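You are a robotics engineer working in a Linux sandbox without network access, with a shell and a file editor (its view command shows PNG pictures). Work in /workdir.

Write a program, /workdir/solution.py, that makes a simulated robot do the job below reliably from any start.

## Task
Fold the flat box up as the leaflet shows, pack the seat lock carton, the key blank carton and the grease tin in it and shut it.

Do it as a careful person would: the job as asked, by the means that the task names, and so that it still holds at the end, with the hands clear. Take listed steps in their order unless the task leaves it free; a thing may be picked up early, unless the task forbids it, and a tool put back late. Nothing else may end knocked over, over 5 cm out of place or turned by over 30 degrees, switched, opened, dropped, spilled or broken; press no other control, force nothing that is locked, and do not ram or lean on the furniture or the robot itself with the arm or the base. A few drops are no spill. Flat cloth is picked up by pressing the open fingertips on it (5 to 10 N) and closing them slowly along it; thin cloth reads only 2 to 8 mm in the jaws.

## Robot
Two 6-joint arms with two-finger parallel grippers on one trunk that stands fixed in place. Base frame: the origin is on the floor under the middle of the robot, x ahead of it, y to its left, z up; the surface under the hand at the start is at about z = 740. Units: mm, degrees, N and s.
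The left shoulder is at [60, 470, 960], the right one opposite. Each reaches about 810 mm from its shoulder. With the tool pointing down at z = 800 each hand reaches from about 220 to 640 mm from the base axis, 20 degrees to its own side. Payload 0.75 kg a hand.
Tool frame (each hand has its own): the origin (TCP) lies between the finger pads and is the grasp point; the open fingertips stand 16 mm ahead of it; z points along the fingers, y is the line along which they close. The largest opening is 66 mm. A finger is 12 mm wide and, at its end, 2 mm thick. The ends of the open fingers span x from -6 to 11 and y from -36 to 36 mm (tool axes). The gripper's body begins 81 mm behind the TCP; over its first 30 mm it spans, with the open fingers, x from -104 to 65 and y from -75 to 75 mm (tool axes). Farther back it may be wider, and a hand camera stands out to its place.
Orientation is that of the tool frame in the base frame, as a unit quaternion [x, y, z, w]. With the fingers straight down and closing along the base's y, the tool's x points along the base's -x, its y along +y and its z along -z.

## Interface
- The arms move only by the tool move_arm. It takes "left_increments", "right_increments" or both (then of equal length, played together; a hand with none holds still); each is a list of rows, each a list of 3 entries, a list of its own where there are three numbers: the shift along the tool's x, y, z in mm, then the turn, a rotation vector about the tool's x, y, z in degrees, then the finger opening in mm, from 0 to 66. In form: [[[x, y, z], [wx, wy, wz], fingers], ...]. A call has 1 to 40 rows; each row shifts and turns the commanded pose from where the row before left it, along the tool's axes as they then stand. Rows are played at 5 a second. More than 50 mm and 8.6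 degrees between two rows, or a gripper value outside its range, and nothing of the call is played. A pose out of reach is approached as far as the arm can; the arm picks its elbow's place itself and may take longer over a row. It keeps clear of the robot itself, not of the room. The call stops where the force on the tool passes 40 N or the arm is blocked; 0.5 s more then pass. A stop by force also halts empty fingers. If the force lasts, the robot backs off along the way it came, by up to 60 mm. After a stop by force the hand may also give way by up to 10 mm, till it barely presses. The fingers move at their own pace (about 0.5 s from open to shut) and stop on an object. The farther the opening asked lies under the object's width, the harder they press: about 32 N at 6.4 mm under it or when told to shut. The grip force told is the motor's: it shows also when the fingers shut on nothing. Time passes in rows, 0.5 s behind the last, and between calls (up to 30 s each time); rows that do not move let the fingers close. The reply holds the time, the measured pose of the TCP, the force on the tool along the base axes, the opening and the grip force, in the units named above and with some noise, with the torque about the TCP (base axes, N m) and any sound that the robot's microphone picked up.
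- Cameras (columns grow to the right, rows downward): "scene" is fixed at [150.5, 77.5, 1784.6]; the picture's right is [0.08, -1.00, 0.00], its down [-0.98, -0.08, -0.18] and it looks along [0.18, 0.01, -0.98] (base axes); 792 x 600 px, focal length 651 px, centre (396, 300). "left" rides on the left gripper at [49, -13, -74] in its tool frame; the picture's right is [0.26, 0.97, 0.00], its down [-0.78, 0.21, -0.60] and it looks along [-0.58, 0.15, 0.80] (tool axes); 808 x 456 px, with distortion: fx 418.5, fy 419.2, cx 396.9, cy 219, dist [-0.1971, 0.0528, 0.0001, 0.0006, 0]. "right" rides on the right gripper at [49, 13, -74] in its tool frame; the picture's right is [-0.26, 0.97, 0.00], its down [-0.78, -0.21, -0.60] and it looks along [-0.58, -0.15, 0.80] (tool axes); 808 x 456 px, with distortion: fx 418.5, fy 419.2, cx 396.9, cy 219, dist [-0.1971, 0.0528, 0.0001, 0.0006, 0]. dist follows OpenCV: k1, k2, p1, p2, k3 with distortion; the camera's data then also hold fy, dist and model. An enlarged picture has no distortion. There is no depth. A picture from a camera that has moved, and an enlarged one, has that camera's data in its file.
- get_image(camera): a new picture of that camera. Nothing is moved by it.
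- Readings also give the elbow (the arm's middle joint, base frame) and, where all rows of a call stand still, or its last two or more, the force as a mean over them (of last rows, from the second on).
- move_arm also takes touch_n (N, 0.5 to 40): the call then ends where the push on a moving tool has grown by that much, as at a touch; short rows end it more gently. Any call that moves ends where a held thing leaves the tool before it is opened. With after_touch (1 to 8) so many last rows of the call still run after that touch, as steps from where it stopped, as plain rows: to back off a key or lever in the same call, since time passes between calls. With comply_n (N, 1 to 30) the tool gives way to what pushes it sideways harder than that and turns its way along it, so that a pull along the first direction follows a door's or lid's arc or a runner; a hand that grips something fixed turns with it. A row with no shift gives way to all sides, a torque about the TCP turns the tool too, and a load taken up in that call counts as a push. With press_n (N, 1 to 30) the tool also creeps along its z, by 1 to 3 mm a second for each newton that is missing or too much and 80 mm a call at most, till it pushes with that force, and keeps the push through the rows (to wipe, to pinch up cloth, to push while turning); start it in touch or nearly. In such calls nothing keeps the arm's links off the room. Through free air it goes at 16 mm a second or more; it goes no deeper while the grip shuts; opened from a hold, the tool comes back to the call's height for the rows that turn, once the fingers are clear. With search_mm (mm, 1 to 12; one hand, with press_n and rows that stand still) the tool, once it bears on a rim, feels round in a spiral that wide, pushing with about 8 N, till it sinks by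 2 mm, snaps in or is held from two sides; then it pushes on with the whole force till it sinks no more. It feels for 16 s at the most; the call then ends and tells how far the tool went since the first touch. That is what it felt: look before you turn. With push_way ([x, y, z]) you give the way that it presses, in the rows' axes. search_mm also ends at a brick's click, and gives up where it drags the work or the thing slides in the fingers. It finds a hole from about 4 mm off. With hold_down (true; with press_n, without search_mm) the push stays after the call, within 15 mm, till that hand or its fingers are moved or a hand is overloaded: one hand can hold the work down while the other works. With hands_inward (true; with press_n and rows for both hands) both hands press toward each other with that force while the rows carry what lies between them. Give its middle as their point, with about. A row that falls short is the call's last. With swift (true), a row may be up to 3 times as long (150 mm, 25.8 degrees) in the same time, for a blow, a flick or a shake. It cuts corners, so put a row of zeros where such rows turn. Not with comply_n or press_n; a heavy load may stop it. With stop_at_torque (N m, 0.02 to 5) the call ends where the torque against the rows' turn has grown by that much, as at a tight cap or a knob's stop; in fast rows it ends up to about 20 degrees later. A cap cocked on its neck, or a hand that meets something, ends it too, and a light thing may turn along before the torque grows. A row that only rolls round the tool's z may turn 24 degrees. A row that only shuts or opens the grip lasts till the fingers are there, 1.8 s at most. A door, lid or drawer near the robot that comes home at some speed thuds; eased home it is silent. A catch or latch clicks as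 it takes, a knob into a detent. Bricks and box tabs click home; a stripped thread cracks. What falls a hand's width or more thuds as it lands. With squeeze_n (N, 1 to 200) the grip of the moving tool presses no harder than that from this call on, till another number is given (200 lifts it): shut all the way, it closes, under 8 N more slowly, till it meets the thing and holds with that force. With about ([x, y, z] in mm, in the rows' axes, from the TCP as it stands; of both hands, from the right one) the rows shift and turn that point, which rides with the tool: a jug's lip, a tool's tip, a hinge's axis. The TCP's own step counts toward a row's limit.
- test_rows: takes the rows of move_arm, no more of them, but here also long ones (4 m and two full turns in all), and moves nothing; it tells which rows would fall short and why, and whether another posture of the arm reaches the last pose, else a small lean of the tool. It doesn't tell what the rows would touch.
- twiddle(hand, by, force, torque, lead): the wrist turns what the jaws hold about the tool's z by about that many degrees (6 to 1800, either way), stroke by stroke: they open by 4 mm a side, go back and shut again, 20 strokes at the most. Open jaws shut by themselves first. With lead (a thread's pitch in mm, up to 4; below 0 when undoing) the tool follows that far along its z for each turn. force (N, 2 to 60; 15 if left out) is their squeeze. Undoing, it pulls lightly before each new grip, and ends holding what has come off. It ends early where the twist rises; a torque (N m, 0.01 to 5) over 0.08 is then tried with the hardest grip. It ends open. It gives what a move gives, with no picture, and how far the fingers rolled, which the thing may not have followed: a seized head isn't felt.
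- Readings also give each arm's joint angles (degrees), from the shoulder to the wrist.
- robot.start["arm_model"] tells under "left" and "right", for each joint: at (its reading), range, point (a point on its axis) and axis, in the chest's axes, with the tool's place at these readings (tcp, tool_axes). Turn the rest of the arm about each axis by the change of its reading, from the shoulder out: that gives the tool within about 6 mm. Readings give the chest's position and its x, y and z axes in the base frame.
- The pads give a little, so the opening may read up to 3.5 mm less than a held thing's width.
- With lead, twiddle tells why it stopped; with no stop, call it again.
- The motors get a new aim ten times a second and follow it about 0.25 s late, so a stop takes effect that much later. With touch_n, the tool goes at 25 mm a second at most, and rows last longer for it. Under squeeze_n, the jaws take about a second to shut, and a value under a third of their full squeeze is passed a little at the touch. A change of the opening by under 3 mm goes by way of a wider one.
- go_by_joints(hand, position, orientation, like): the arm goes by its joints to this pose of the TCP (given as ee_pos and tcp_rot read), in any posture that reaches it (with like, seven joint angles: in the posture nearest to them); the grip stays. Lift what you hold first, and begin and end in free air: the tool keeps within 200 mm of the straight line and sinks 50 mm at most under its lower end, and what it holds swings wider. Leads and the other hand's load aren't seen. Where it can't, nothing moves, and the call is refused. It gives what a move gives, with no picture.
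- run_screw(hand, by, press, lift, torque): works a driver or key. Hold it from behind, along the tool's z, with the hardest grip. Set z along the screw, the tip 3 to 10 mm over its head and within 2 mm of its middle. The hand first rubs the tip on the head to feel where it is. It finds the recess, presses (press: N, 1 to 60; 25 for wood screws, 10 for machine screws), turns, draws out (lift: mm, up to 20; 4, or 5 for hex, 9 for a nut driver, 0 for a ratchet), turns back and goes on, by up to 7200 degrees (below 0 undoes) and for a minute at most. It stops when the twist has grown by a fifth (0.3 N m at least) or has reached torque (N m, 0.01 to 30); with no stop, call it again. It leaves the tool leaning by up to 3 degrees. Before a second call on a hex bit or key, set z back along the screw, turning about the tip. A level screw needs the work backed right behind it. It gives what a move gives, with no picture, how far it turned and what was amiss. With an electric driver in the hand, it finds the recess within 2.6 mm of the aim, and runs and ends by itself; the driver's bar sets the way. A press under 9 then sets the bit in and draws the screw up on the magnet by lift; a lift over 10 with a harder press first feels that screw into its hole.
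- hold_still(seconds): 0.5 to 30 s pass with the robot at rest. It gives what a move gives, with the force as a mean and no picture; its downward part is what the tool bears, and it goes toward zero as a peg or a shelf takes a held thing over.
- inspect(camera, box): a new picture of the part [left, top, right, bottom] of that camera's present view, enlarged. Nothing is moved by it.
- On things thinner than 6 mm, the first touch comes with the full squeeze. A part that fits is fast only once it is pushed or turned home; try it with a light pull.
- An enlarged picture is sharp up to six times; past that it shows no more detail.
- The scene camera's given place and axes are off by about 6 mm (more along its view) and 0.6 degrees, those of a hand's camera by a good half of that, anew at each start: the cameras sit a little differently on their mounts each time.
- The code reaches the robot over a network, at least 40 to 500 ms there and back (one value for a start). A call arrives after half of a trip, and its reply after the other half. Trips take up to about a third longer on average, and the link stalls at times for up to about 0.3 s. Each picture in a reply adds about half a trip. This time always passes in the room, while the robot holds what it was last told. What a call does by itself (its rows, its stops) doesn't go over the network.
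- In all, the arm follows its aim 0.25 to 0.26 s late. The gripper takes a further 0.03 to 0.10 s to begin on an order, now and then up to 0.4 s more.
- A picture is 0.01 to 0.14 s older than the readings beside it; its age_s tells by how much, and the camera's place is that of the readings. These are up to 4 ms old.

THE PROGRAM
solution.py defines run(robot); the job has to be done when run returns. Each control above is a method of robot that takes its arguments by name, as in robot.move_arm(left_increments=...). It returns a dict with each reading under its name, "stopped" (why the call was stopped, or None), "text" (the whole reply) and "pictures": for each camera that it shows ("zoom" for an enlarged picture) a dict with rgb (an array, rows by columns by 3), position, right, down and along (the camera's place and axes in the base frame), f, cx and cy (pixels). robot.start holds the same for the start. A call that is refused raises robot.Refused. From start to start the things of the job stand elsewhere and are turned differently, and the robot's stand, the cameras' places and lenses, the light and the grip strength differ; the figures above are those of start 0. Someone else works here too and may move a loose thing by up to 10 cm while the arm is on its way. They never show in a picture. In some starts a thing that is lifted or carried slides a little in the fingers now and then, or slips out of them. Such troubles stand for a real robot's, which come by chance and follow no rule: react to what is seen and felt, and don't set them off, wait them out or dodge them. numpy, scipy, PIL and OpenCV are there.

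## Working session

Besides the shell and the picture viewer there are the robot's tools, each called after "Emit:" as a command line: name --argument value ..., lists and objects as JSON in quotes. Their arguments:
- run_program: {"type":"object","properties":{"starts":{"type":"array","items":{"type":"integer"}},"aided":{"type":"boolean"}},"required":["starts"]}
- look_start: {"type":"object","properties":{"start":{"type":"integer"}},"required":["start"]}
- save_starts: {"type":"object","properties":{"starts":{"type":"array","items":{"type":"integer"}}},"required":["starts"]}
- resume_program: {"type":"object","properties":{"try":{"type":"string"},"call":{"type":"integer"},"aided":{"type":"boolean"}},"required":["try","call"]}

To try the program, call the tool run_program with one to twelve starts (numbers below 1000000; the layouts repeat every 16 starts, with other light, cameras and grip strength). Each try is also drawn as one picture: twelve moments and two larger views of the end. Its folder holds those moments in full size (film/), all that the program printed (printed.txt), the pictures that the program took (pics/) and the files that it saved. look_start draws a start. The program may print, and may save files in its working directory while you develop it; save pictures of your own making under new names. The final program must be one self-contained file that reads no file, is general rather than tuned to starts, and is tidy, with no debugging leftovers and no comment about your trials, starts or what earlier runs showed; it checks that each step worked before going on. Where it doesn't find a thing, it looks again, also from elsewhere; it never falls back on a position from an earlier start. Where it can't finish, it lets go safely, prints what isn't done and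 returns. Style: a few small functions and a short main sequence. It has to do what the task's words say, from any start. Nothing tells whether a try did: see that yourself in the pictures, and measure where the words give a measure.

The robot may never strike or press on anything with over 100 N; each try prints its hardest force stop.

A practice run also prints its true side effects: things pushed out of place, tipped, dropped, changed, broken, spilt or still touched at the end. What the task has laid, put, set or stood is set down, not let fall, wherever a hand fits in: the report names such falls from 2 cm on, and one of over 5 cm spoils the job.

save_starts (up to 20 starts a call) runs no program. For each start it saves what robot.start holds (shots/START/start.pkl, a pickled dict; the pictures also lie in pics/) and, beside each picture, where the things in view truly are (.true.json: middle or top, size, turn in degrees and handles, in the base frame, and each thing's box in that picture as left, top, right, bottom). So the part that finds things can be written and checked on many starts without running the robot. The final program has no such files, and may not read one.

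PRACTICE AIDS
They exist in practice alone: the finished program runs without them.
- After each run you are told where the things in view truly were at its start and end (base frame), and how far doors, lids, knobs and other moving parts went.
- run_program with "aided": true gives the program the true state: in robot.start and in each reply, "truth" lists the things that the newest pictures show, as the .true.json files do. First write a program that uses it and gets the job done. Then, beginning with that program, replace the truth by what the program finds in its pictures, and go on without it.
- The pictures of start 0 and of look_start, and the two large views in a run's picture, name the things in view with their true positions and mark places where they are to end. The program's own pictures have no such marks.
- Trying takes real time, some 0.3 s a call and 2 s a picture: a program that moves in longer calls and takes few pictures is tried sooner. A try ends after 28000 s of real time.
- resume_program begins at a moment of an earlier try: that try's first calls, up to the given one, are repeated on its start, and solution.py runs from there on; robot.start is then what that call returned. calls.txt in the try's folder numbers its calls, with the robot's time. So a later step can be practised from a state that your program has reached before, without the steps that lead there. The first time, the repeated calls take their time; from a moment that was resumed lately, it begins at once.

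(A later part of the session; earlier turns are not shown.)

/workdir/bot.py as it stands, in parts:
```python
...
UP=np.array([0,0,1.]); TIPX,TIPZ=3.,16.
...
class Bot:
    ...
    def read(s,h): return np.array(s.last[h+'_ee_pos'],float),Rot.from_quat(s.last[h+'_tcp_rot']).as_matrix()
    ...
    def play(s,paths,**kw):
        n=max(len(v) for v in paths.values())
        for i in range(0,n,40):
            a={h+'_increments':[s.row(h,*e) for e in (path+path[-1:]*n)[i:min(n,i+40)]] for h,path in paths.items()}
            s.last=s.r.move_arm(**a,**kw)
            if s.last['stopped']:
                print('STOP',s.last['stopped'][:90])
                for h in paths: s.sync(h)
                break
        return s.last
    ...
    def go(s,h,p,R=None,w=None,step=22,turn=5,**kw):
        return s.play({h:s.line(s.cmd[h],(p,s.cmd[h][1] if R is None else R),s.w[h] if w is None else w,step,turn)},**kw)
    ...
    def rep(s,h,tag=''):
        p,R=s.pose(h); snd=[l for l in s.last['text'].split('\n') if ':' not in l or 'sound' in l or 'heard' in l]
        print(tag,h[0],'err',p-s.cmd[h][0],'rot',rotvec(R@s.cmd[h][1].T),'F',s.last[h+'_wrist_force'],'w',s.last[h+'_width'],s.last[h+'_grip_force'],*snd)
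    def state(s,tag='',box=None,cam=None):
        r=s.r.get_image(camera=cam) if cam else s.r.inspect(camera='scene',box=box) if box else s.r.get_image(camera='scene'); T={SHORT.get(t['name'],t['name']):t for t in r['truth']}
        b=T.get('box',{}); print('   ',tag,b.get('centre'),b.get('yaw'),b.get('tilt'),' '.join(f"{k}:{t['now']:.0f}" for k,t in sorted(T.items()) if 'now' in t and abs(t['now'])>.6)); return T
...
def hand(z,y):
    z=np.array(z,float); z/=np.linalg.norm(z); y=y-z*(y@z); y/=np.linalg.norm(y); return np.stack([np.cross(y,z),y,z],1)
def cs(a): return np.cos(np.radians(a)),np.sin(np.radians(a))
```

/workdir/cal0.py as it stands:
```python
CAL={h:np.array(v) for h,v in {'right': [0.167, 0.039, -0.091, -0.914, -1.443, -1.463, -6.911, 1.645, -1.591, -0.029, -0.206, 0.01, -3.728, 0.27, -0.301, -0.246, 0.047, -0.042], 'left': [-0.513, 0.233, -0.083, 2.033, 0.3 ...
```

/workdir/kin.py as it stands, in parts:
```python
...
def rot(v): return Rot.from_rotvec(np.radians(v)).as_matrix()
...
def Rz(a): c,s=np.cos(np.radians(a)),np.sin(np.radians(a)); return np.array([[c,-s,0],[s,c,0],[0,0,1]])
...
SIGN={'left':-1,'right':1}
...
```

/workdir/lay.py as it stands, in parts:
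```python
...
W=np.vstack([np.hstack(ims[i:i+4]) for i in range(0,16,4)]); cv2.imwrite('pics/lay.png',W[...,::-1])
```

View /workdir/pics/lay.png

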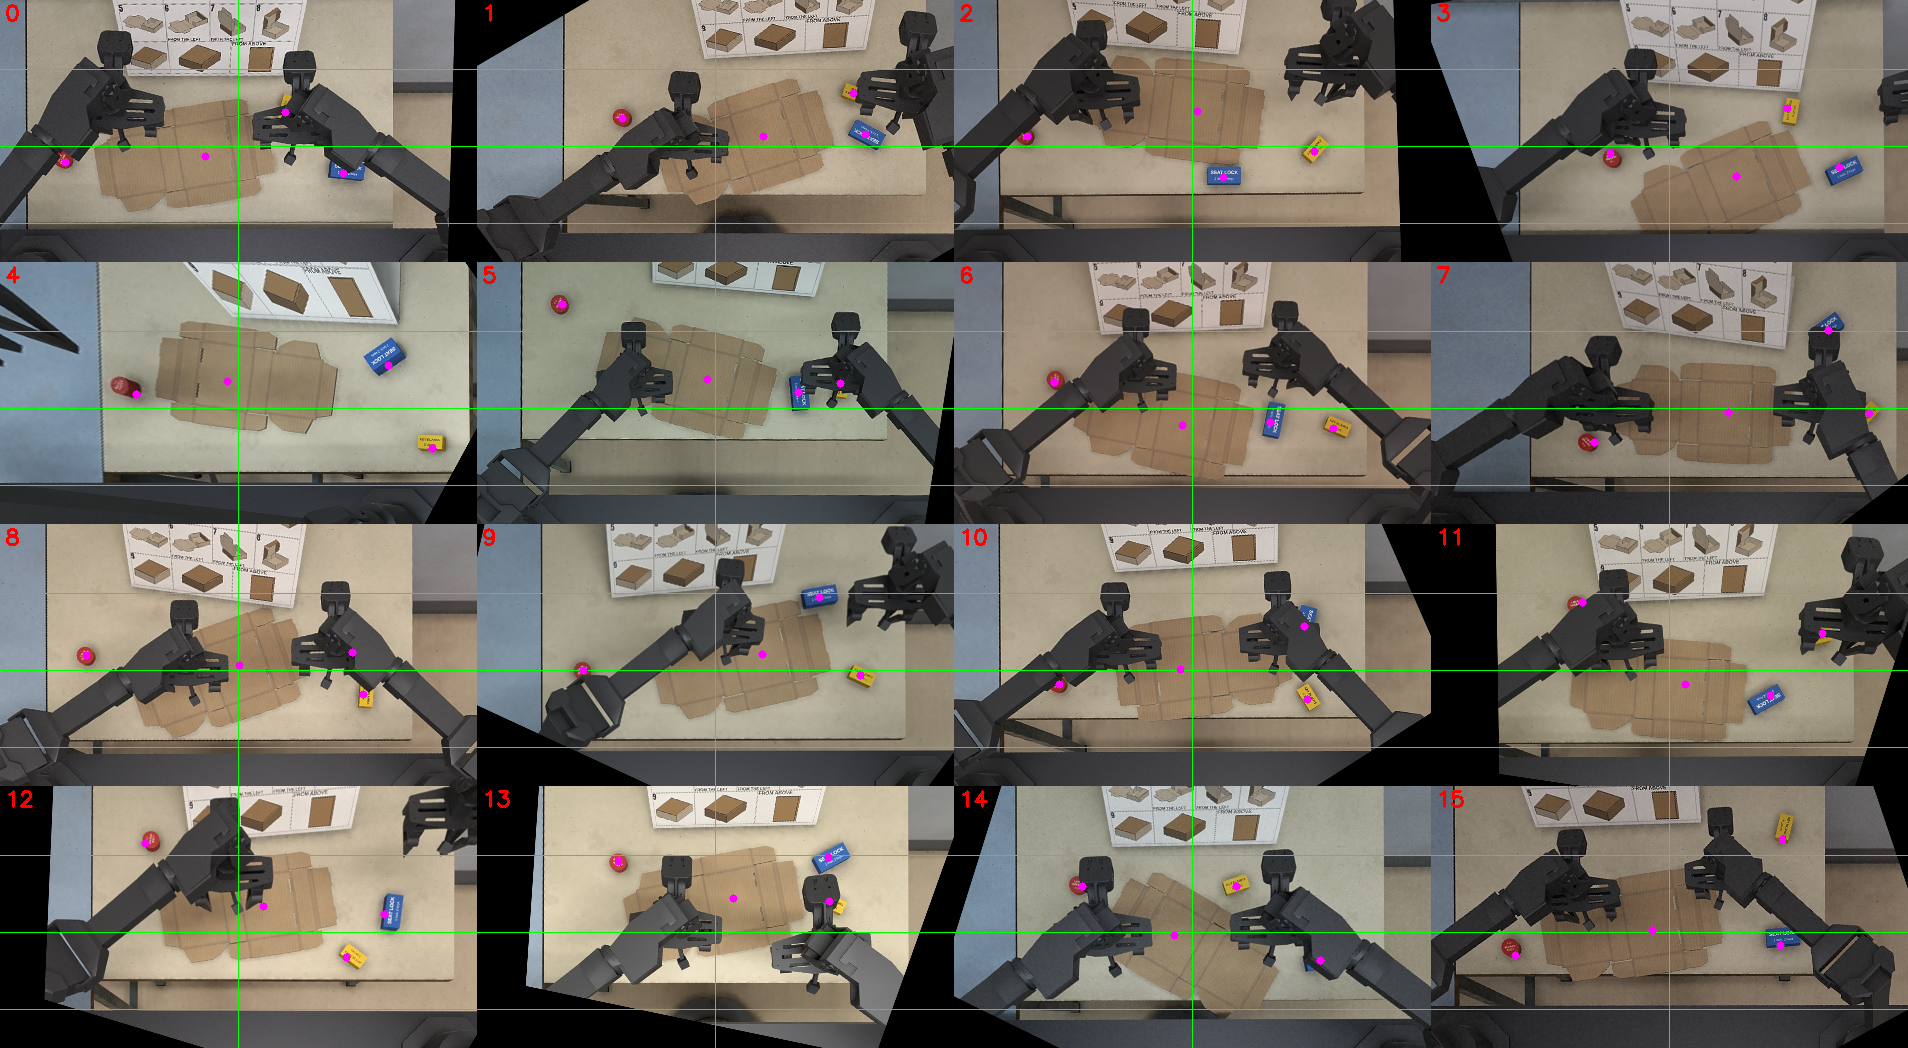

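```bash
cd /workdir
cat > e5.py <<'E'
def tool(h,lean,y,phi=0):
    """y: closing direction (world, horizontal); leans by `lean` about it toward own shoulder; phi: roll about the other horizontal axis"""
    y=np.array(y,float); t=np.cross(y,-UP)
    if t[1]*-SIGN[h]<0: y,t=-y,-t
    c,s=cs(lean); return hand(-c*UP-s*t,y)
def tcp(R,tip,w=0,side=0):
    x=TIPX+5*np.clip(-R[2,0]*8,-1,1); return tip-R@[x,side*w/2,TIPZ]
def run(robot):
    b=Bot(robot,CAL)
    C=np.array([374,86,740.]); B=Rz(9.15); W=lambda *v:C+B@np.array(v,float)
    Z=[280,150,520,360]
    h='right'; R=tool(h,35,B[:,0]); T=W(0,-48,2.8)
    b.go(h,tcp(R,T+60*UP),R,0); b.go(h,tcp(R,T+6*UP),step=10)
    b.play({h:[(tcp(R,T),R,0,-f*UP,T) for f in (0,8,15,22)]}); b.rep(h,'hold')
    h='left'
    for sx in (1,-1):
        u=B[:,0]*sx; H=W(81.5*sx,45,1.4); L=47; w=50
        R=rot(np.cross(u,UP)*-6)@tool(h,35,u); side=np.sign(R[:,1]@u)
        print('fingers z',(R@[0,side*w/2,0])[2])
        def st(T,F=np.zeros(3)): return (tcp(R,T,w,side),R,w,F,T)
        def d(a): c,s=cs(a); return c*u+s*UP
        def edge(a,over,N,Ft): 
            T=H+L*d(a)-1.4*d(a+90)-over*UP; T[2]=max(T[2],740); return st(T,-N*d(a)+Ft*d(a+90))
        T0=H+(L+6)*u-1.4*UP
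        b.go(h,st(T0+60*UP)[0],R,w); b.go(h,st(T0+5*UP)[0],step=10)
        b.play({h:[st(T0),st(T0,-4*UP)]}); b.rep(h,'down')
        b.play({h:[st(T0-3*u,-4*UP-2*u),st(T0-6*u,-4*UP-4*u),st(T0-6*u,-3*UP-9*u)]}); b.rep(h,'edge')
        b.play({h:[edge(a,0,8,a/10) for a in (3,7,12,18,24)]}); b.rep(h,'bite1'); b.state('',Z)
        b.play({h:[st(edge(24,0,0,0)[4]+12*u),st(T0+8*UP),st(T0+2*UP),st(T0,-3*UP)]}); b.rep(h,'down'); b.state('',Z)
        b.play({h:[st(T0-3*u,-3*UP-2*u),st(T0-6*u,-3*UP-4*u),st(T0-6*u,-2*UP-8*u)]}); b.rep(h,'edge')
        b.play({h:[edge(a,o,n,a/20) for a,o,n in ((8,4,8),(16,4,8),(25,4,7),(35,4,6),(45,4,5),(55,4,3),(70,8,1),(90,12,0))]}); b.rep(h,'bite2'); b.state('',Z)
        face=lambda a,F:st(H+35*d(a)-1.4*d(a+90),F*d(a+90))
        b.play({h:[face(a,4) for a in (105,120,135,150,165,175 if sx>0 else 165)]}); b.rep(h,'over'); b.state('',Z)
        if sx<0: robot.hold_still(seconds=10)
        b.play({h:[face(a,0) for a in (160,140,120,100,80,65)]}); b.go(h,b.cmd[h][0]+60*UP); b.state('free',Z)
    b.state('',None)
E
./mk e5.py
```

```text
(no output)
```

Emit:
run_program --starts '[0]' --aided true

```text
start 0: the program ran to its end; ended at 58 s after 37 calls; force stops 0; side effects: spares box is still touched; picture: runs/015_start0/film.png
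truly, at the start (base frame, mm): flat box middle [374.0, 86.0, 741.0], turned 9.0 degrees; seat lock carton middle [328.0, -274.0, 751.0], turned -96.0 degrees; flat box inside top [374.0, 88.0, 743.0], turned 9.0 degrees; key blank carton middle [487.0, -122.0, 749.0], turned 166.0 degrees; grease tin middle [358.0, 450.0, 750.0], turned -23.0 degrees; flat box inner wall middle [397.0, -58.0, 741.0], turned to 0.0 degrees (shut 90.0, open 0.0); flat box wall top middle [393.0, -32.0, 741.0], turned to -0.0 degrees (shut 90.0, open 0.0); flat box left front ear middle [285.0, -24.0, 741.0], turned to -0.0 degrees (shut 90.0, open 0.0); flat box front wall middle [389.0, -5.0, 741.0], turned to -0.0 degrees (shut 90.0, open 0.0); flat box lid middle [345.0, 264.0, 741.0], turned to 0.0 degrees (shut 90.0, open 0.0); flat box back wall middle [359.0, 178.0, 741.0], turned to -0.0 degrees (shut 90.0, open 0.0); flat box left side middle [270.0, 70.0, 741.0], turned to -0.0 degrees (shut 90.0, open 0.0); flat box right front ear middle [493.0, 9.0, 741.0], turned to -0.0 degrees (shut 90.0, open 0.0); flat box right lid wing middle [438.0, 282.0, 741.0], turned to 0.0 degrees (shut 90.0, open 0.0); flat box left lid wing middle [251.0, 252.0, 741.0], turned to 0.0 degrees (shut 90.0, open 0.0); flat box right back ear middle [463.0, 194.0, 741.0], turned to 0.0 degrees (shut 90.0, open 0.0)
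truly, at the end (base frame, mm): flat box middle [369.0, 88.0, 741.0], turned 12.0 degrees; seat lock carton middle [328.0, -274.0, 751.0], turned -96.0 degrees; flat box inside top [369.0, 90.0, 743.0], turned 12.0 degrees; key blank carton middle [487.0, -122.0, 749.0], turned 166.0 degrees; grease tin middle [358.0, 450.0, 750.0], turned -23.0 degrees; flat box front wall middle [389.0, -2.0, 742.0], turned to 0.1 degrees (shut 90.0, open 0.0); flat box wall top middle [395.0, -29.0, 742.0], turned to -0.0 degrees (shut 90.0, open 0.0); flat box inner wall middle [400.0, -55.0, 742.0], turned to -0.0 degrees (shut 90.0, open 0.0); flat box right front ear middle [492.0, 18.0, 742.0], turned to 0.0 degrees (shut 90.0, open 0.0); flat box left front ear middle [287.0, -27.0, 742.0], turned to 0.0 degrees (shut 90.0, open 0.0); flat box right side middle [472.0, 111.0, 742.0], turned to 0.1 degrees (shut 90.0, open 0.0); flat box left side middle [266.0, 66.0, 741.0], turned to 0.0 degrees (shut 90.0, open 0.0); flat box back wall middle [349.0, 179.0, 741.0], turned to 0.0 degrees (shut 90.0, open 0.0); flat box left back ear middle [247.0, 156.0, 742.0], turned to 0.0 degrees (shut 90.0, open 0.0); flat box right back ear middle [452.0, 201.0, 742.0], turned to 0.0 degrees (shut 90.0, open 0.0); flat box left lid wing middle [237.0, 247.0, 742.0], turned to 0.0 degrees (shut 90.0, open 0.0)
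truly, parts that move: flat box inner wall turns from 90 (shut) to 0 (open) degrees: 0 at the start, 0 to 0 on the way, -0 at the end; flat box wall top turns from 90 (shut) to 0 (open) degrees: -0 at the start, -0 to -0 on the way, -0 at the end; flat box left front ear turns from 90 (shut) to 0 (open) degrees: -0 at the start, -0 to -0 on the way, 0 at the end; flat box front wall turns from 90 (shut) to 0 (open) degrees: -0 at the start, -0 to 0.1 on the way, 0.1 at the end; flat box lid turns from 90 (shut) to 0 (open) degrees: 0 at the start, 0 to 0 on the way, -0 at the end; flat box back wall turns from 90 (shut) to 0 (open) degrees: -0 at the start, -0 to -0 on the way, 0 at the end; flat box left side turns from 90 (shut) to 0 (open) degrees: -0 at the start, -0 to -0 on the way, 0 at the end; flat box right front ear turns from 90 (shut) to 0 (open) degrees: -0 at the start, -0 to -0 on the way, 0 at the end
hold r err [2.2 0.  0.4] rot [-0.1 -0.3 -0.1] F [4.1, 2.6, 31.9] w 0.0 24.7
fingers z -2.6132115816913366
down l err [ 0.4 -0.9  1.4] rot [-0.1  0.1  0. ] F [-7.7, 4.9, 11.3] w 49.6 0.1
edge l err [-0.8  0.3  1.6] rot [ 0.1 -0.  -0.1] F [17.2, -2.8, -0.9] w 51.1 3.5
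bite1 l err [-3.1  4.7 -5.9] rot [0.4 1.  0.1] F [18.4, -2.4, -8.7] w 51.4 4.4
     [371.0, 87.0, 741.0] 11.0 0 side+:14
down l err [-3.7 -0.7  1.7] rot [0.1 0.9 0.2] F [-13.4, 9.3, 16.7] w 48.5 0.1
     [371.0, 88.0, 741.0] 11.0 0 
edge l err [-3.1 -0.6  1.7] rot [-0.1  0.5 -0.3] F [11.9, -0.7, 0.9] w 50.3 1.7
bite2 l err [-12.7  -7.8  -4.6] rot [ 0.3  1.4 -1.7] F [9.6, -5.1, -6.8] w 50.0 0.1
     [369.0, 88.0, 741.0] 12.0 0 
over l err [-3.8  1.1 -1.8] rot [0.3 0.8 0.1] F [-0.4, 2.0, 12.1] w 49.2 0.0
     [369.0, 88.0, 741.0] 12.0 0 
    free [369.0, 88.0, 741.0] 12.0 0 
fingers z -2.613211581691337
down l err [-1.8  2.5 30.8] rot [ 0.7 -0.1 -0.2] F [-0.7, 1.1, 3.7] w 50.0 0.1
edge l err [14.3 13.2 30.9] rot [ 0.7 -0.2  2.6] F [-1.8, 3.3, 2.0] w 50.0 0.1
bite1 l err [14.2 13.2 30.3] rot [0.8 0.2 2.8] F [1.4, -0.5, -4.0] w 50.0 0.1
     [369.0, 88.0, 741.0] 12.0 0 
down l err [ 0.3  2.6 32.8] rot [ 0.4 -0.3 -0.1] F [-1.6, 0.5, 3.4] w 50.0 0.2
     [369.0, 88.0, 741.0] 12.0 0 
edge l err [14.4 10.8 32.2] rot [ 0.4 -0.2  2.1] F [-3.6, 5.1, 4.8] w 50.0 0.0
bite2 l err [ 8.1  8.4 34.2] rot [ 0.2 -0.5  1.4] F [-5.1, 5.3, 3.2] w 50.0 0.1
     [369.0, 88.0, 741.0] 12.0 0 
over l err [-1.6  7.9 29. ] rot [0.7 0.  0.3] F [-6.1, 4.8, 4.3] w 50.0 0.1
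     [369.0, 88.0, 741.0] 12.0 0 
    free [369.0, 88.0, 741.0] 12.0 0 
     [369.0, 88.0, 741.0] 12.0 0
```

```bash
cd /workdir; ls runs/015_start0 runs/015_start0/film; cat runs/015_start0/calls.txt | cut -c1-200 | head -50
```

```text
runs/015_start0:
calls.txt
film
film.png
pics
printed.txt
solution.py

runs/015_start0/film:
00_0s.png
01_7s.png
02_12s.png
03_18s.png
04_23s.png
05_28s.png
06_28s.png
07_34s.png
08_41s.png
09_54s.png
10_57s.png
11_58s.png
1 4.8 s move_arm
2 6.6 s move_arm
3 8.0 s move_arm
4 12.1 s move_arm
5 13.9 s move_arm
6 14.9 s move_arm
7 16.1 s move_arm
8 17.7 s move_arm
9 17.8 s inspect
10 19.3 s move_arm
11 19.4 s inspect
12 20.7 s move_arm
13 22.9 s move_arm
14 23.2 s inspect
15 25.0 s move_arm
16 25.1 s inspect
17 27.0 s move_arm
18 28.2 s move_arm
19 28.3 s inspect
20 30.8 s move_arm
21 32.2 s move_arm
22 33.0 s move_arm
23 34.2 s move_arm
24 35.9 s move_arm
25 36.0 s inspect
26 37.4 s move_arm
27 37.5 s inspect
28 38.9 s move_arm
29 41.1 s move_arm
30 41.2 s inspect
31 43.1 s move_arm
32 43.2 s inspect
33 53.9 s hold_still
34 55.7 s move_arm
35 57.2 s move_arm
36 57.3 s inspect
37 57.5 s get_image
```

View /workdir/runs/015_start0/film.png

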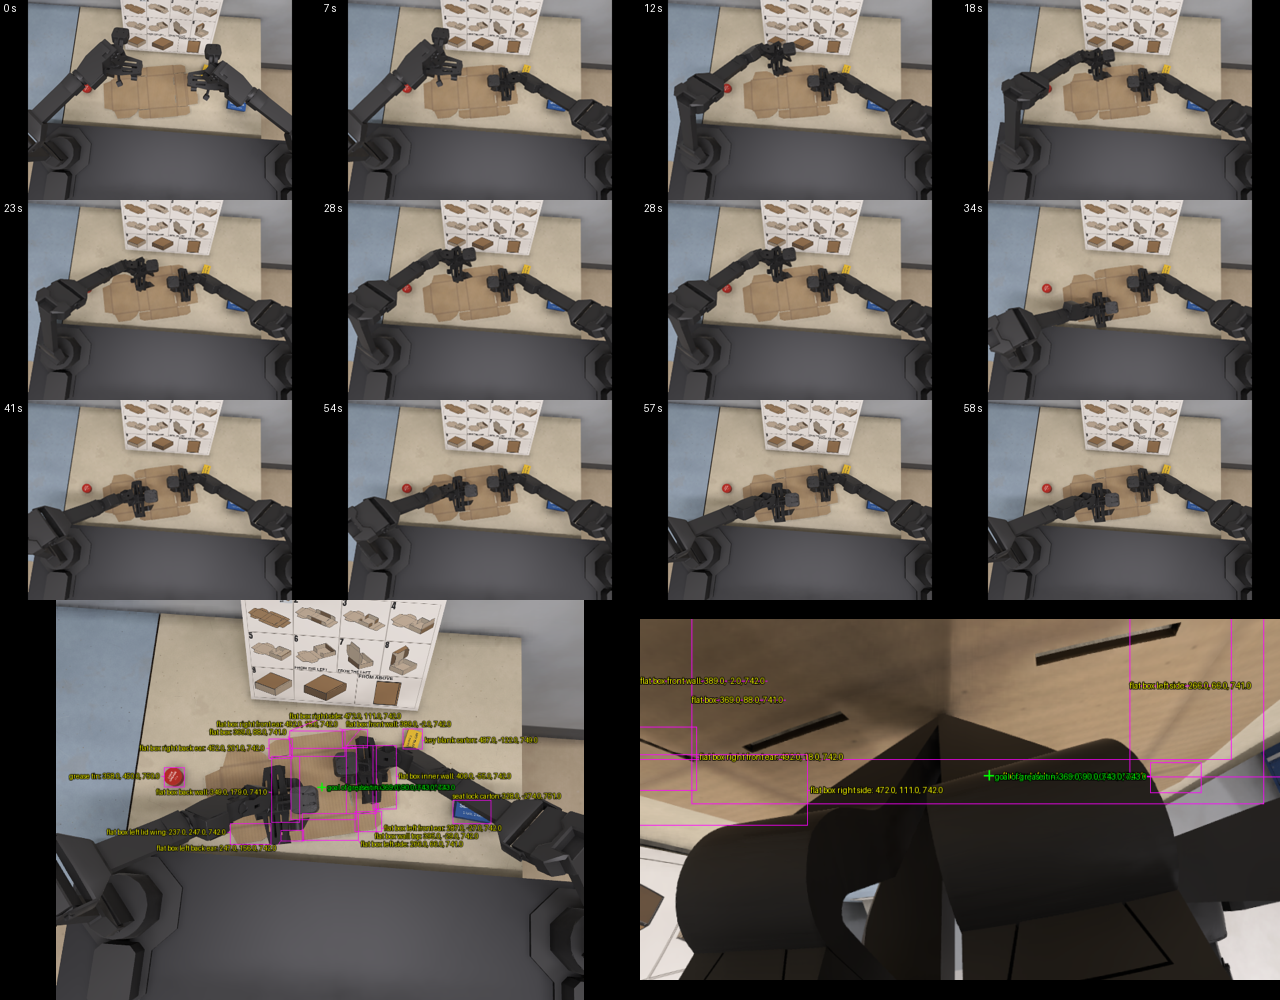

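```bash
cd /workdir; python3 - <<'E'
s=open('bot.py').read()
s=s.replace("""            s.last=s.r.move_arm(**a,**kw)
""","""            s.last=s.r.move_arm(**a,**kw)
            for l in s.last['text'].split('\\n'):
                if not l.startswith(('left_','right_','clock','chest')) and l.strip(): print('  NOTE',l[:300])
""")
s=s.replace(",s.last[h+'_grip_force'],*snd)",",s.last[h+'_grip_force'])")
open('bot.py','w').write(s)
E
cat > e6.py <<'E'
def tool(h,lean,y):
    y=np.array(y,float); t=np.cross(y,-UP)
    if t[1]*-SIGN[h]<0: y,t=-y,-t
    c,s=cs(lean); return hand(-c*UP-s*t,y)
def tcp(R,tip,w=0,side=0):
    x=TIPX+5*np.clip(-R[2,0]*8,-1,1); return tip-R@[x,side*w/2,TIPZ]
def run(robot):
    b=Bot(robot,CAL)
    C=np.array([374,86,740.]); B=Rz(9.15); W=lambda *v:C+B@np.array(v,float)
    h='right'; R=tool(h,35,B[:,0]); T=W(0,-48,2.8)
    b.go(h,tcp(R,T+60*UP),R,0); b.go(h,tcp(R,T+6*UP),step=10)
    h='left'; R=tool(h,35,B[:,0]); T=W(0,150,60); b.go(h,tcp(R,T),R,50)
    for z in (0,40,80):
      for x in (0,60):
        for y in (70,45,20,0):
            d=R.T@(tcp(R,W(x,y,z+5))-b.cmd[h][0])
            r=robot.test_rows(left_increments=[[d.tolist(),[0,0,0],50]]); print(x,y,z,r['text'][:200])
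E
./mk e6.py
```

```text
(no output)
```

Emit:
run_program --starts '[0]' --aided true

```text
start 0: the program ran to its end; ended at 13 s after 27 calls; force stops 0; side effects: none; picture: runs/016_start0/film.png
truly, at the start (base frame, mm): flat box middle [374.0, 86.0, 741.0], turned 9.0 degrees; seat lock carton middle [328.0, -274.0, 751.0], turned -96.0 degrees; flat box inside top [374.0, 88.0, 743.0], turned 9.0 degrees; key blank carton middle [487.0, -122.0, 749.0], turned 166.0 degrees; grease tin middle [358.0, 450.0, 750.0], turned -23.0 degrees; flat box inner wall middle [397.0, -58.0, 741.0], turned to 0.0 degrees (shut 90.0, open 0.0); flat box wall top middle [393.0, -32.0, 741.0], turned to -0.0 degrees (shut 90.0, open 0.0); flat box left front ear middle [285.0, -24.0, 741.0], turned to -0.0 degrees (shut 90.0, open 0.0); flat box front wall middle [389.0, -5.0, 741.0], turned to -0.0 degrees (shut 90.0, open 0.0); flat box lid middle [345.0, 264.0, 741.0], turned to 0.0 degrees (shut 90.0, open 0.0); flat box back wall middle [359.0, 178.0, 741.0], turned to -0.0 degrees (shut 90.0, open 0.0); flat box left side middle [270.0, 70.0, 741.0], turned to -0.0 degrees (shut 90.0, open 0.0); flat box right front ear middle [493.0, 9.0, 741.0], turned to -0.0 degrees (shut 90.0, open 0.0); flat box right lid wing middle [438.0, 282.0, 741.0], turned to 0.0 degrees (shut 90.0, open 0.0); flat box left lid wing middle [251.0, 252.0, 741.0], turned to 0.0 degrees (shut 90.0, open 0.0); flat box right back ear middle [463.0, 194.0, 741.0], turned to 0.0 degrees (shut 90.0, open 0.0)
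truly, at the end (base frame, mm): flat box middle [374.0, 86.0, 741.0], turned 9.0 degrees; seat lock carton middle [328.0, -274.0, 751.0], turned -96.0 degrees; flat box inside top [374.0, 88.0, 743.0], turned 9.0 degrees; key blank carton middle [487.0, -122.0, 749.0], turned 166.0 degrees; grease tin middle [358.0, 450.0, 750.0], turned -23.0 degrees; flat box front wall middle [389.0, -5.0, 741.0], turned to -0.0 degrees (shut 90.0, open 0.0); flat box wall top middle [393.0, -32.0, 741.0], turned to -0.0 degrees (shut 90.0, open 0.0); flat box lid middle [345.0, 264.0, 741.0], turned to 0.0 degrees (shut 90.0, open 0.0); flat box back wall middle [359.0, 178.0, 741.0], turned to -0.0 degrees (shut 90.0, open 0.0); flat box inner wall middle [397.0, -58.0, 741.0], turned to 0.0 degrees (shut 90.0, open 0.0); flat box right front ear middle [493.0, 9.0, 741.0], turned to -0.0 degrees (shut 90.0, open 0.0); flat box right side middle [478.0, 103.0, 741.0], turned to -0.0 degrees (shut 90.0, open 0.0); flat box left front ear middle [285.0, -24.0, 741.0], turned to -0.0 degrees (shut 90.0, open 0.0); flat box left side middle [270.0, 70.0, 741.0], turned to -0.0 degrees (shut 90.0, open 0.0); flat box left lid wing middle [251.0, 252.0, 741.0], turned to 0.0 degrees (shut 90.0, open 0.0); flat box right lid wing middle [438.0, 282.0, 741.0], turned to 0.0 degrees (shut 90.0, open 0.0)
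truly, parts that move: flat box inner wall turns from 90 (shut) to 0 (open) degrees: 0 at the start, 0 to 0 on the way, 0 at the end; flat box wall top turns from 90 (shut) to 0 (open) degrees: -0 at the start, -0 to -0 on the way, -0 at the end; flat box left front ear turns from 90 (shut) to 0 (open) degrees: -0 at the start, -0 to -0 on the way, -0 at the end; flat box front wall turns from 90 (shut) to 0 (open) degrees: -0 at the start, -0 to -0 on the way, -0 at the end; flat box lid turns from 90 (shut) to 0 (open) degrees: 0 at the start, 0 to 0 on the way, 0 at the end; flat box back wall turns from 90 (shut) to 0 (open) degrees: -0 at the start, -0 to -0 on the way, -0 at the end; flat box left side turns from 90 (shut) to 0 (open) degrees: -0 at the start, -0 to -0 on the way, -0 at the end; flat box right front ear turns from 90 (shut) to 0 (open) degrees: -0 at the start, -0 to -0 on the way, -0 at the end
  NOTE right joints allow a turn about the tool's z of: [240.0, -100.0]
  NOTE right joints allow a turn about the tool's z of: [250.0, -90.0]
  NOTE left joints allow a turn about the tool's z of: [60.0, -290.0]
0 70 0 every row is in reach
0 45 0 every row is in reach
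0 20 0 every row is in reach
0 0 0 every row is in reach
60 70 0 every row is in reach
60 45 0 every row is in reach
60 20 0 every row is in reach
60 0 0 every row is in reach
0 70 40 every row is in reach
0 45 40 every row is in reach
0 20 40 every row is in reach
0 0 40 every row is in reach
60 70 40 every row is in reach
60 45 40 every row is in reach
60 20 40 every row is in reach
60 0 40 every row is in reach
0 70 80 every row is in reach
0 45 80 every row is in reach
0 20 80 every row is in reach
0 0 80 every row is in reach
60 70 80 every row is in reach
60 45 80 every row is in reach
60 20 80 every row is in reach
60 0 80 every row is in reach
```

```bash
cd /workdir; python3 - <<'E'
s=open('bot.py').read()
s=s.replace("('left_','right_','clock','chest')","('left_','right_','clock','chest','left joints','right joints')")
s+='''
def tool(h,lean,y):
    y=np.array(y,float); t=np.cross(y,-UP)
    if t[1]*-SIGN[h]<0: y,t=-y,-t
    c,s=cs(lean); return hand(-c*UP-s*t,y)
def tcp(R,tip,w=0,side=0):
    x=TIPX+5*np.clip(-R[2,0]*8,-1,1); return tip-R@[x,side*w/2,TIPZ]
PIV={'front':(0,-69.1),'back':(0,69.2),'side+':(81.5,0),'side-':(-81.5,0)}
def boxpose(T):
    A=[(0,0)];Q=[T['box']['centre'][:2]]
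    P=dict(PIV)
    if abs(T.get('back',{}).get('now',9))<3: P['lid']=(0,116.2)
    if abs(T.get('front',{}).get('now',9))<3: P['top']=(0,-116); P['inner']=(0,-122.9)
    for k,v in P.items():
        if k in T: A.append(v); Q.append(T[k]['pivot'][:2])
    A=np.array(A,float)@[1,1j]; Q=np.array(Q,float)@[1,1j]
    z=((Q-Q.mean())*np.conj(A-A.mean())).sum()+3000*np.exp(1j*np.radians(T['box']['yaw'])); z/=abs(z); c=Q.mean()-z*A.mean()
    return np.array([c.real,c.imag,740.]),Rz(np.degrees(np.angle(z)))
'''
open('bot.py','w').write(s)
E
cat > e7.py <<'E'
Z=[280,150,520,360]
def peel(b,h,H,u,L,lean):
    R0=tool(h,lean,u); side=np.sign(R0[:,1]@u); a=62-L; tip=H-a*u+1.4*UP; F=18
    def st(phi,w,wc,F=0,z=0):
        R=rot(np.cross(u,UP)*phi)@R0; T=tip+z*UP; return (tcp(R,T,w,-side),R,wc,-F*UP,T)
    ph=-2
    p,R=st(ph,66,66,z=50)[:2]; b.go(h,p,R,66); b.go(h,st(ph,66,66,z=6)[0],step=10)
    b.play({h:[st(ph,66,66,z=3),st(ph,66,66),st(ph,66,66,F/2),st(ph,66,66,F)]}); b.rep(h,'press')
    for top,n,sq in ((16,4,16),(34,7,12)):
        b.play({h:[st(ph,w,56,F) for w in (63,61)]},squeeze_n=sq); b.rep(h,'pinch')
        b.play({h:[st(a,60-a*a/250,56 if top<20 else 50,F) for a in np.linspace(ph,top,n+1)[1:]]}); b.rep(h,'roll'); b.state('',Z)
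        b.play({h:[st(top,63,66,F),st(top,66,66,F)]+[st(a,66,66,F if top<20 else 0,0 if top<20 else top-a) for a in np.linspace(top,ph,n+1)[1:]]}); b.rep(h,'back'); T=b.state('',Z)
    return T
def over(b,h,H,u,L,lean,end,wait=0):
    w=30; R=tool(h,lean,u); side=np.sign(R[:,1]@u); r=L-12
    def st(T,F=np.zeros(3)): return (tcp(R,T,w,side),R,w,F,T)
    def d(a): c,s=cs(a); return c*u+s*UP
    def edge(a,o,N,Ft): return st(H+L*d(a)-1.4*d(a+90)-o*UP,-N*d(a)+Ft*d(a+90))
    face=lambda a,F:st(H+r*d(a)-1.4*d(a+90),F*d(a+90))
    T0=H+(L+6)*u+12*UP
    b.go(h,st(T0+40*UP)[0],R,w); b.go(h,st(T0)[0],step=10); b.rep(h,'down')
    b.play({h:[edge(a,o,n,a/30) for a,o,n in ((22,6,1),(25,7,3),(32,7,3),(40,7,3),(50,7,2),(60,8,2))]}); b.rep(h,'60'); b.state('',Z)
    b.play({h:[edge(a,o,n,3) for a,o,n in ((75,10,1),(90,12,0))]}); b.rep(h,'90'); b.state('',Z)
    b.play({h:[face(a,4) for a in (105,120,135)]}); b.rep(h,'135'); b.state('',Z)
    b.play({h:[face(a,6) for a in (150,165,end)]}); b.rep(h,'end'); b.state('',Z)
    if wait: b.r.hold_still(seconds=wait)
    b.play({h:[face(a,0) for a in (160,140,120,100,80,65)]}); b.go(h,b.cmd[h][0]+60*UP); return b.state('free',Z)
def hold(b,h,T,y):
    R=tool(h,35,y); b.go(h,tcp(R,T+60*UP),R,0); b.go(h,tcp(R,T+6*UP),step=10)
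    b.play({h:[(tcp(R,T),R,0,-f*UP,T) for f in (0,8,15,22)]}); b.rep(h,'hold')
def run(robot):
    b=Bot(robot,CAL); C,B=np.array([374,86,740.]),Rz(9.15); W=lambda *v:C+B@np.array(v,float)
    hold(b,'right',W(0,-48,2.8),B[:,0])
    for sx in (1,-1):
        C,B=boxpose(peel(b,'left',W(81.5*sx,40,1.4),B[:,0]*sx,47,30))
        C,B=boxpose(over(b,'left',W(81.5*sx,40,1.4),B[:,0]*sx,47,30,175,10*(sx<0)))
    b.state('',None)
E
./mk e7.py
```

```text
(no output)
```

Emit:
run_program --starts '[0]' --aided true

```text
start 0: the program crashed; ended at 22 s after 12 calls; force stops 0; side effects: spares box is still touched; spares box right side is still touched; picture: runs/017_start0/film.png
truly, at the start (base frame, mm): flat box middle [374.0, 86.0, 741.0], turned 9.0 degrees; seat lock carton middle [328.0, -274.0, 751.0], turned -96.0 degrees; flat box inside top [374.0, 88.0, 743.0], turned 9.0 degrees; key blank carton middle [487.0, -122.0, 749.0], turned 166.0 degrees; grease tin middle [358.0, 450.0, 750.0], turned -23.0 degrees; flat box inner wall middle [397.0, -58.0, 741.0], turned to 0.0 degrees (shut 90.0, open 0.0); flat box wall top middle [393.0, -32.0, 741.0], turned to -0.0 degrees (shut 90.0, open 0.0); flat box left front ear middle [285.0, -24.0, 741.0], turned to -0.0 degrees (shut 90.0, open 0.0); flat box front wall middle [389.0, -5.0, 741.0], turned to -0.0 degrees (shut 90.0, open 0.0); flat box lid middle [345.0, 264.0, 741.0], turned to 0.0 degrees (shut 90.0, open 0.0); flat box back wall middle [359.0, 178.0, 741.0], turned to -0.0 degrees (shut 90.0, open 0.0); flat box left side middle [270.0, 70.0, 741.0], turned to -0.0 degrees (shut 90.0, open 0.0); flat box right front ear middle [493.0, 9.0, 741.0], turned to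 -0.0 degrees (shut 90.0, open 0.0); flat box right lid wing middle [438.0, 282.0, 741.0], turned to 0.0 degrees (shut 90.0, open 0.0); flat box left lid wing middle [251.0, 252.0, 741.0], turned to 0.0 degrees (shut 90.0, open 0.0); flat box right back ear middle [463.0, 194.0, 741.0], turned to 0.0 degrees (shut 90.0, open 0.0)
truly, at the end (base frame, mm): flat box middle [374.0, 87.0, 741.0], turned 9.0 degrees; seat lock carton middle [328.0, -274.0, 751.0], turned -96.0 degrees; flat box inside top [373.0, 88.0, 743.0], turned 9.0 degrees; key blank carton middle [487.0, -122.0, 749.0], turned 166.0 degrees; grease tin middle [358.0, 450.0, 750.0], turned -23.0 degrees; flat box front wall middle [389.0, -5.0, 741.0], turned to 0.0 degrees (shut 90.0, open 0.0); flat box right side middle [477.0, 104.0, 743.0], turned to 4.6 degrees (shut 90.0, open 0.0); flat box right back ear middle [462.0, 195.0, 743.0], turned to 0.1 degrees (shut 90.0, open 0.0); flat box wall top middle [393.0, -32.0, 742.0], turned to -0.0 degrees (shut 90.0, open 0.0); flat box inner wall middle [397.0, -58.0, 742.0], turned to -0.0 degrees (shut 90.0, open 0.0); flat box right front ear middle [493.0, 10.0, 743.0], turned to 0.0 degrees (shut 90.0, open 0.0); flat box back wall middle [359.0, 178.0, 741.0], turned to 0.1 degrees (shut 90.0, open 0.0); flat box left front ear middle [286.0, -24.0, 742.0], turned to 0.0 degrees (shut 90.0, open 0.0); flat box left side middle [270.0, 69.0, 741.0], turned to 0.1 degrees (shut 90.0, open 0.0); flat box right lid wing middle [437.0, 283.0, 742.0], turned to 0.0 degrees (shut 90.0, open 0.0); flat box lid middle [345.0, 264.0, 742.0], turned to -0.0 degrees (shut 90.0, open 0.0)
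truly, parts that move: flat box inner wall turns from 90 (shut) to 0 (open) degrees: 0 at the start, 0 to 0 on the way, -0 at the end; flat box wall top turns from 90 (shut) to 0 (open) degrees: -0 at the start, -0 to -0 on the way, -0 at the end; flat box left front ear turns from 90 (shut) to 0 (open) degrees: -0 at the start, -0 to -0 on the way, 0 at the end; flat box front wall turns from 90 (shut) to 0 (open) degrees: -0 at the start, -0 to -0 on the way, 0 at the end; flat box lid turns from 90 (shut) to 0 (open) degrees: 0 at the start, 0 to 0 on the way, -0 at the end; flat box back wall turns from 90 (shut) to 0 (open) degrees: -0 at the start, -0 to 0.1 on the way, 0.1 at the end; flat box left side turns from 90 (shut) to 0 (open) degrees: -0 at the start, -0 to 0.1 on the way, 0.1 at the end; flat box right front ear turns from 90 (shut) to 0 (open) degrees: -0 at the start, -0 to -0 on the way, 0 at the end
hold r err [ 2.8 -0.2  0.6] rot [-0.1 -0.2 -0.2] F [-0.3, 0.4, 28.3] w 0.0 24.7
press l err [-0.1 -0.2  0.6] rot [ 0.1  0.  -0. ] F [-1.9, 2.3, 25.5] w 65.9 0.0
pinch l err [1.3 0.4 1.3] rot [ 0.3 -0.6 -0.5] F [10.2, -6.1, 10.0] w 58.5 7.7
roll l err [0.4 1.2 0.7] rot [0.2 0.1 0.4] F [10.1, -6.2, 6.3] w 54.8 0.1
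     [374.0, 87.0, 741.0] 9.0 0 side+:4
back l err [0.7 2.7 0.7] rot [0.2 0.  0.5] F [-9.9, 5.6, 24.5] w 65.9 0.1
     [374.0, 87.0, 741.0] 9.0 0 side+:4
pinch l err [0.9 2.7 0.7] rot [ 0.4 -0.2  0.1] F [8.8, -4.7, 12.3] w 58.8 9.0
Traceback (most recent call last):
  File "solution.py", line 187, in run
    C,B=boxpose(peel(b,'left',W(81.5*sx,40,1.4),B[:,0]*sx,47,30))
                ~~~~^^^^^^^^^^^^^^^^^^^^^^^^^^^^^^^^^^^^^^^^^^^^
  File "solution.py", line 163, in peel
    b.play({h:[st(a,60-a*a/250,56 if top<20 else 50,F) for a in np.linspace(ph,top,n+1)[1:]]}); b.rep(h,'roll'); b.state('',Z)
    ~~~~~~^^^^^^^^^^^^^^^^^^^^^^^^^^^^^^^^^^^^^^^^^^^^^^^^^^^^^^^^^^^^^^^^^^^^^^^^^^^^^^^^^^^^
  File "solution.py", line 104, in play
    a={h+'_increments':[s.row(h,*e) for e in (path+path[-1:]*n)[i:min(n,i+40)]] for h,path in paths.items()}
                        ~~~~~^^^^^^
  File "solution.py", line 96, in row
    if min((q-LIM[:,0]).min(),(LIM[:,1]-q).min())<4 or np.abs(q-s.q[h]).max()>60: raise ValueError(f'limit {h} {q} {s.q[h]}')
                                                                                  ^^^^^^^^^^^^^^^^^^^^^^^^^^^^^^^^^^^^^^^^^^^
ValueError: limit left [ 41.   34.1 113.  175.    7.3 138.5] [  39.1   34.4  110.4  110.7    4.6 -156.3]
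```

```bash
cd /workdir; head -c 2500 $(ls -d runs/* | tail -1)/printed.txt
```

```text
hold r err [ 2.8 -0.2  0.6] rot [-0.1 -0.2 -0.2] F [-0.3, 0.4, 28.3] w 0.0 24.7
press l err [-0.1 -0.2  0.6] rot [ 0.1  0.  -0. ] F [-1.9, 2.3, 25.5] w 65.9 0.0
pinch l err [1.3 0.4 1.3] rot [ 0.3 -0.6 -0.5] F [10.2, -6.1, 10.0] w 58.5 7.7
roll l err [0.4 1.2 0.7] rot [0.2 0.1 0.4] F [10.1, -6.2, 6.3] w 54.8 0.1
     [374.0, 87.0, 741.0] 9.0 0 side+:4
back l err [0.7 2.7 0.7] rot [0.2 0.  0.5] F [-9.9, 5.6, 24.5] w 65.9 0.1
     [374.0, 87.0, 741.0] 9.0 0 side+:4
pinch l err [0.9 2.7 0.7] rot [ 0.4 -0.2  0.1] F [8.8, -4.7, 12.3] w 58.8 9.0
Traceback (most recent call last):
  File "solution.py", line 187, in run
    C,B=boxpose(peel(b,'left',W(81.5*sx,40,1.4),B[:,0]*sx,47,30))
                ~~~~^^^^^^^^^^^^^^^^^^^^^^^^^^^^^^^^^^^^^^^^^^^^
  File "solution.py", line 163, in peel
    b.play({h:[st(a,60-a*a/250,56 if top<20 else 50,F) for a in np.linspace(ph,top,n+1)[1:]]}); b.rep(h,'roll'); b.state('',Z)
    ~~~~~~^^^^^^^^^^^^^^^^^^^^^^^^^^^^^^^^^^^^^^^^^^^^^^^^^^^^^^^^^^^^^^^^^^^^^^^^^^^^^^^^^^^^
  File "solution.py", line 104, in play
    a={h+'_increments':[s.row(h,*e) for e in (path+path[-1:]*n)[i:min(n,i+40)]] for h,path in paths.items()}
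                        ~~~~~^^^^^^
  File "solution.py", line 96, in row
    if min((q-LIM[:,0]).min(),(LIM[:,1]-q).min())<4 or np.abs(q-s.q[h]).max()>60: raise ValueError(f'limit {h} {q} {s.q[h]}')
                                                                                  ^^^^^^^^^^^^^^^^^^^^^^^^^^^^^^^^^^^^^^^^^^^
ValueError: limit left [ 41.   34.1 113.  175.    7.3 138.5] [  39.1   34.4  110.4  110.7    4.6 -156.3]
```

```bash
cd /workdir
cat > e8.py <<'E'
Z=[280,150,520,360]
def fold(b,h,H,u,L,lean,end,wait=0):
    w=60; R=rot(np.cross(u,UP)*-5.5)@tool(h,lean,u); side=np.sign(R[:,1]@u); r=L-12
    def st(T,F=np.zeros(3)): return (tcp(R,T,w,side),R,w,F,T)
    def d(a): c,s=cs(a); return c*u+s*UP
    def edge(a,o,N,Ft):
        T=H+L*d(a)-1.4*d(a+90)-o*UP; T[2]=max(T[2],740); return st(T,-N*d(a)+Ft*d(a+90))
    face=lambda a,F:st(H+r*d(a)-1.4*d(a+90),F*d(a+90))
    T0=H+(L+6)*u-1.4*UP
    b.go(h,st(T0+60*UP)[0],R,w); b.go(h,st(T0+5*UP)[0],step=10)
    b.play({h:[st(T0),st(T0,-4*UP)]}); b.rep(h,'down')
    b.play({h:[st(T0-3*u,-4*UP-2*u),st(T0-6*u,-4*UP-4*u),st(T0-6*u,-3*UP-10*u)]}); b.rep(h,'edge')
    b.play({h:[edge(a,0,10,a/8) for a in (3,7,12,18,24,28)]}); b.rep(h,'bite1'); b.state('',Z)
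    b.play({h:[st(edge(28,0,0,0)[4]+12*u),st(T0+8*UP),st(T0+2*UP),st(T0,-3*UP)]}); b.rep(h,'down'); b.state('',Z)
    b.play({h:[st(T0-3*u,-3*UP-2*u),st(T0-6*u,-3*UP-4*u),st(T0-6*u,-2*UP-8*u)]}); b.rep(h,'edge')
    b.play({h:[edge(a,o,n,a/20) for a,o,n in ((8,4,8),(16,4,8),(25,4,7),(35,4,6),(45,4,5),(55,4,3))]}); b.rep(h,'55'); b.state('',Z)
    b.play({h:[edge(a,o,n,3) for a,o,n in ((70,8,1),(90,12,0))]}); b.rep(h,'90'); b.state('',Z)
    w=25
    b.play({h:[face(a,4) for a in (95,105,120,135)]}); b.rep(h,'135'); b.state('',Z)
    b.play({h:[face(a,6) for a in (150,165,end)]}); b.rep(h,'end'); b.state('',Z)
    if wait: b.r.hold_still(seconds=wait)
    b.play({h:[face(a,0) for a in (160,140,120,100,80,65)]}); b.go(h,b.cmd[h][0]+60*UP); return b.state('free',Z)
def hold(b,h,T,y):
    b.go(h,b.cmd[h][0]+[0,0,max(0,820-b.cmd[h][0][2])])
    R=tool(h,35,y); b.go(h,tcp(R,T+70*UP),R,0); b.go(h,tcp(R,T+6*UP),step=10)
    b.play({h:[(tcp(R,T),R,0,-f*UP,T) for f in (0,8,15,22)]}); b.rep(h,'hold')
def run(robot):
    b=Bot(robot,CAL); C,B=np.array([374,86,740.]),Rz(9.15); W=lambda *v:C+B@np.array(v,float)
    for sx in (1,-1):
        if sx<0: b.go('left',b.cmd['left'][0]+[0,100,0])
        hold(b,'right',W(-45*sx,-10,2.8),B[:,0])
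        C,B=boxpose(fold(b,'left',W(81.5*sx,20,1.4),B[:,0]*sx,47,33,175,10*(sx<0)))
    b.state('',None)
E
./mk e8.py
```

```text
(no output)
```

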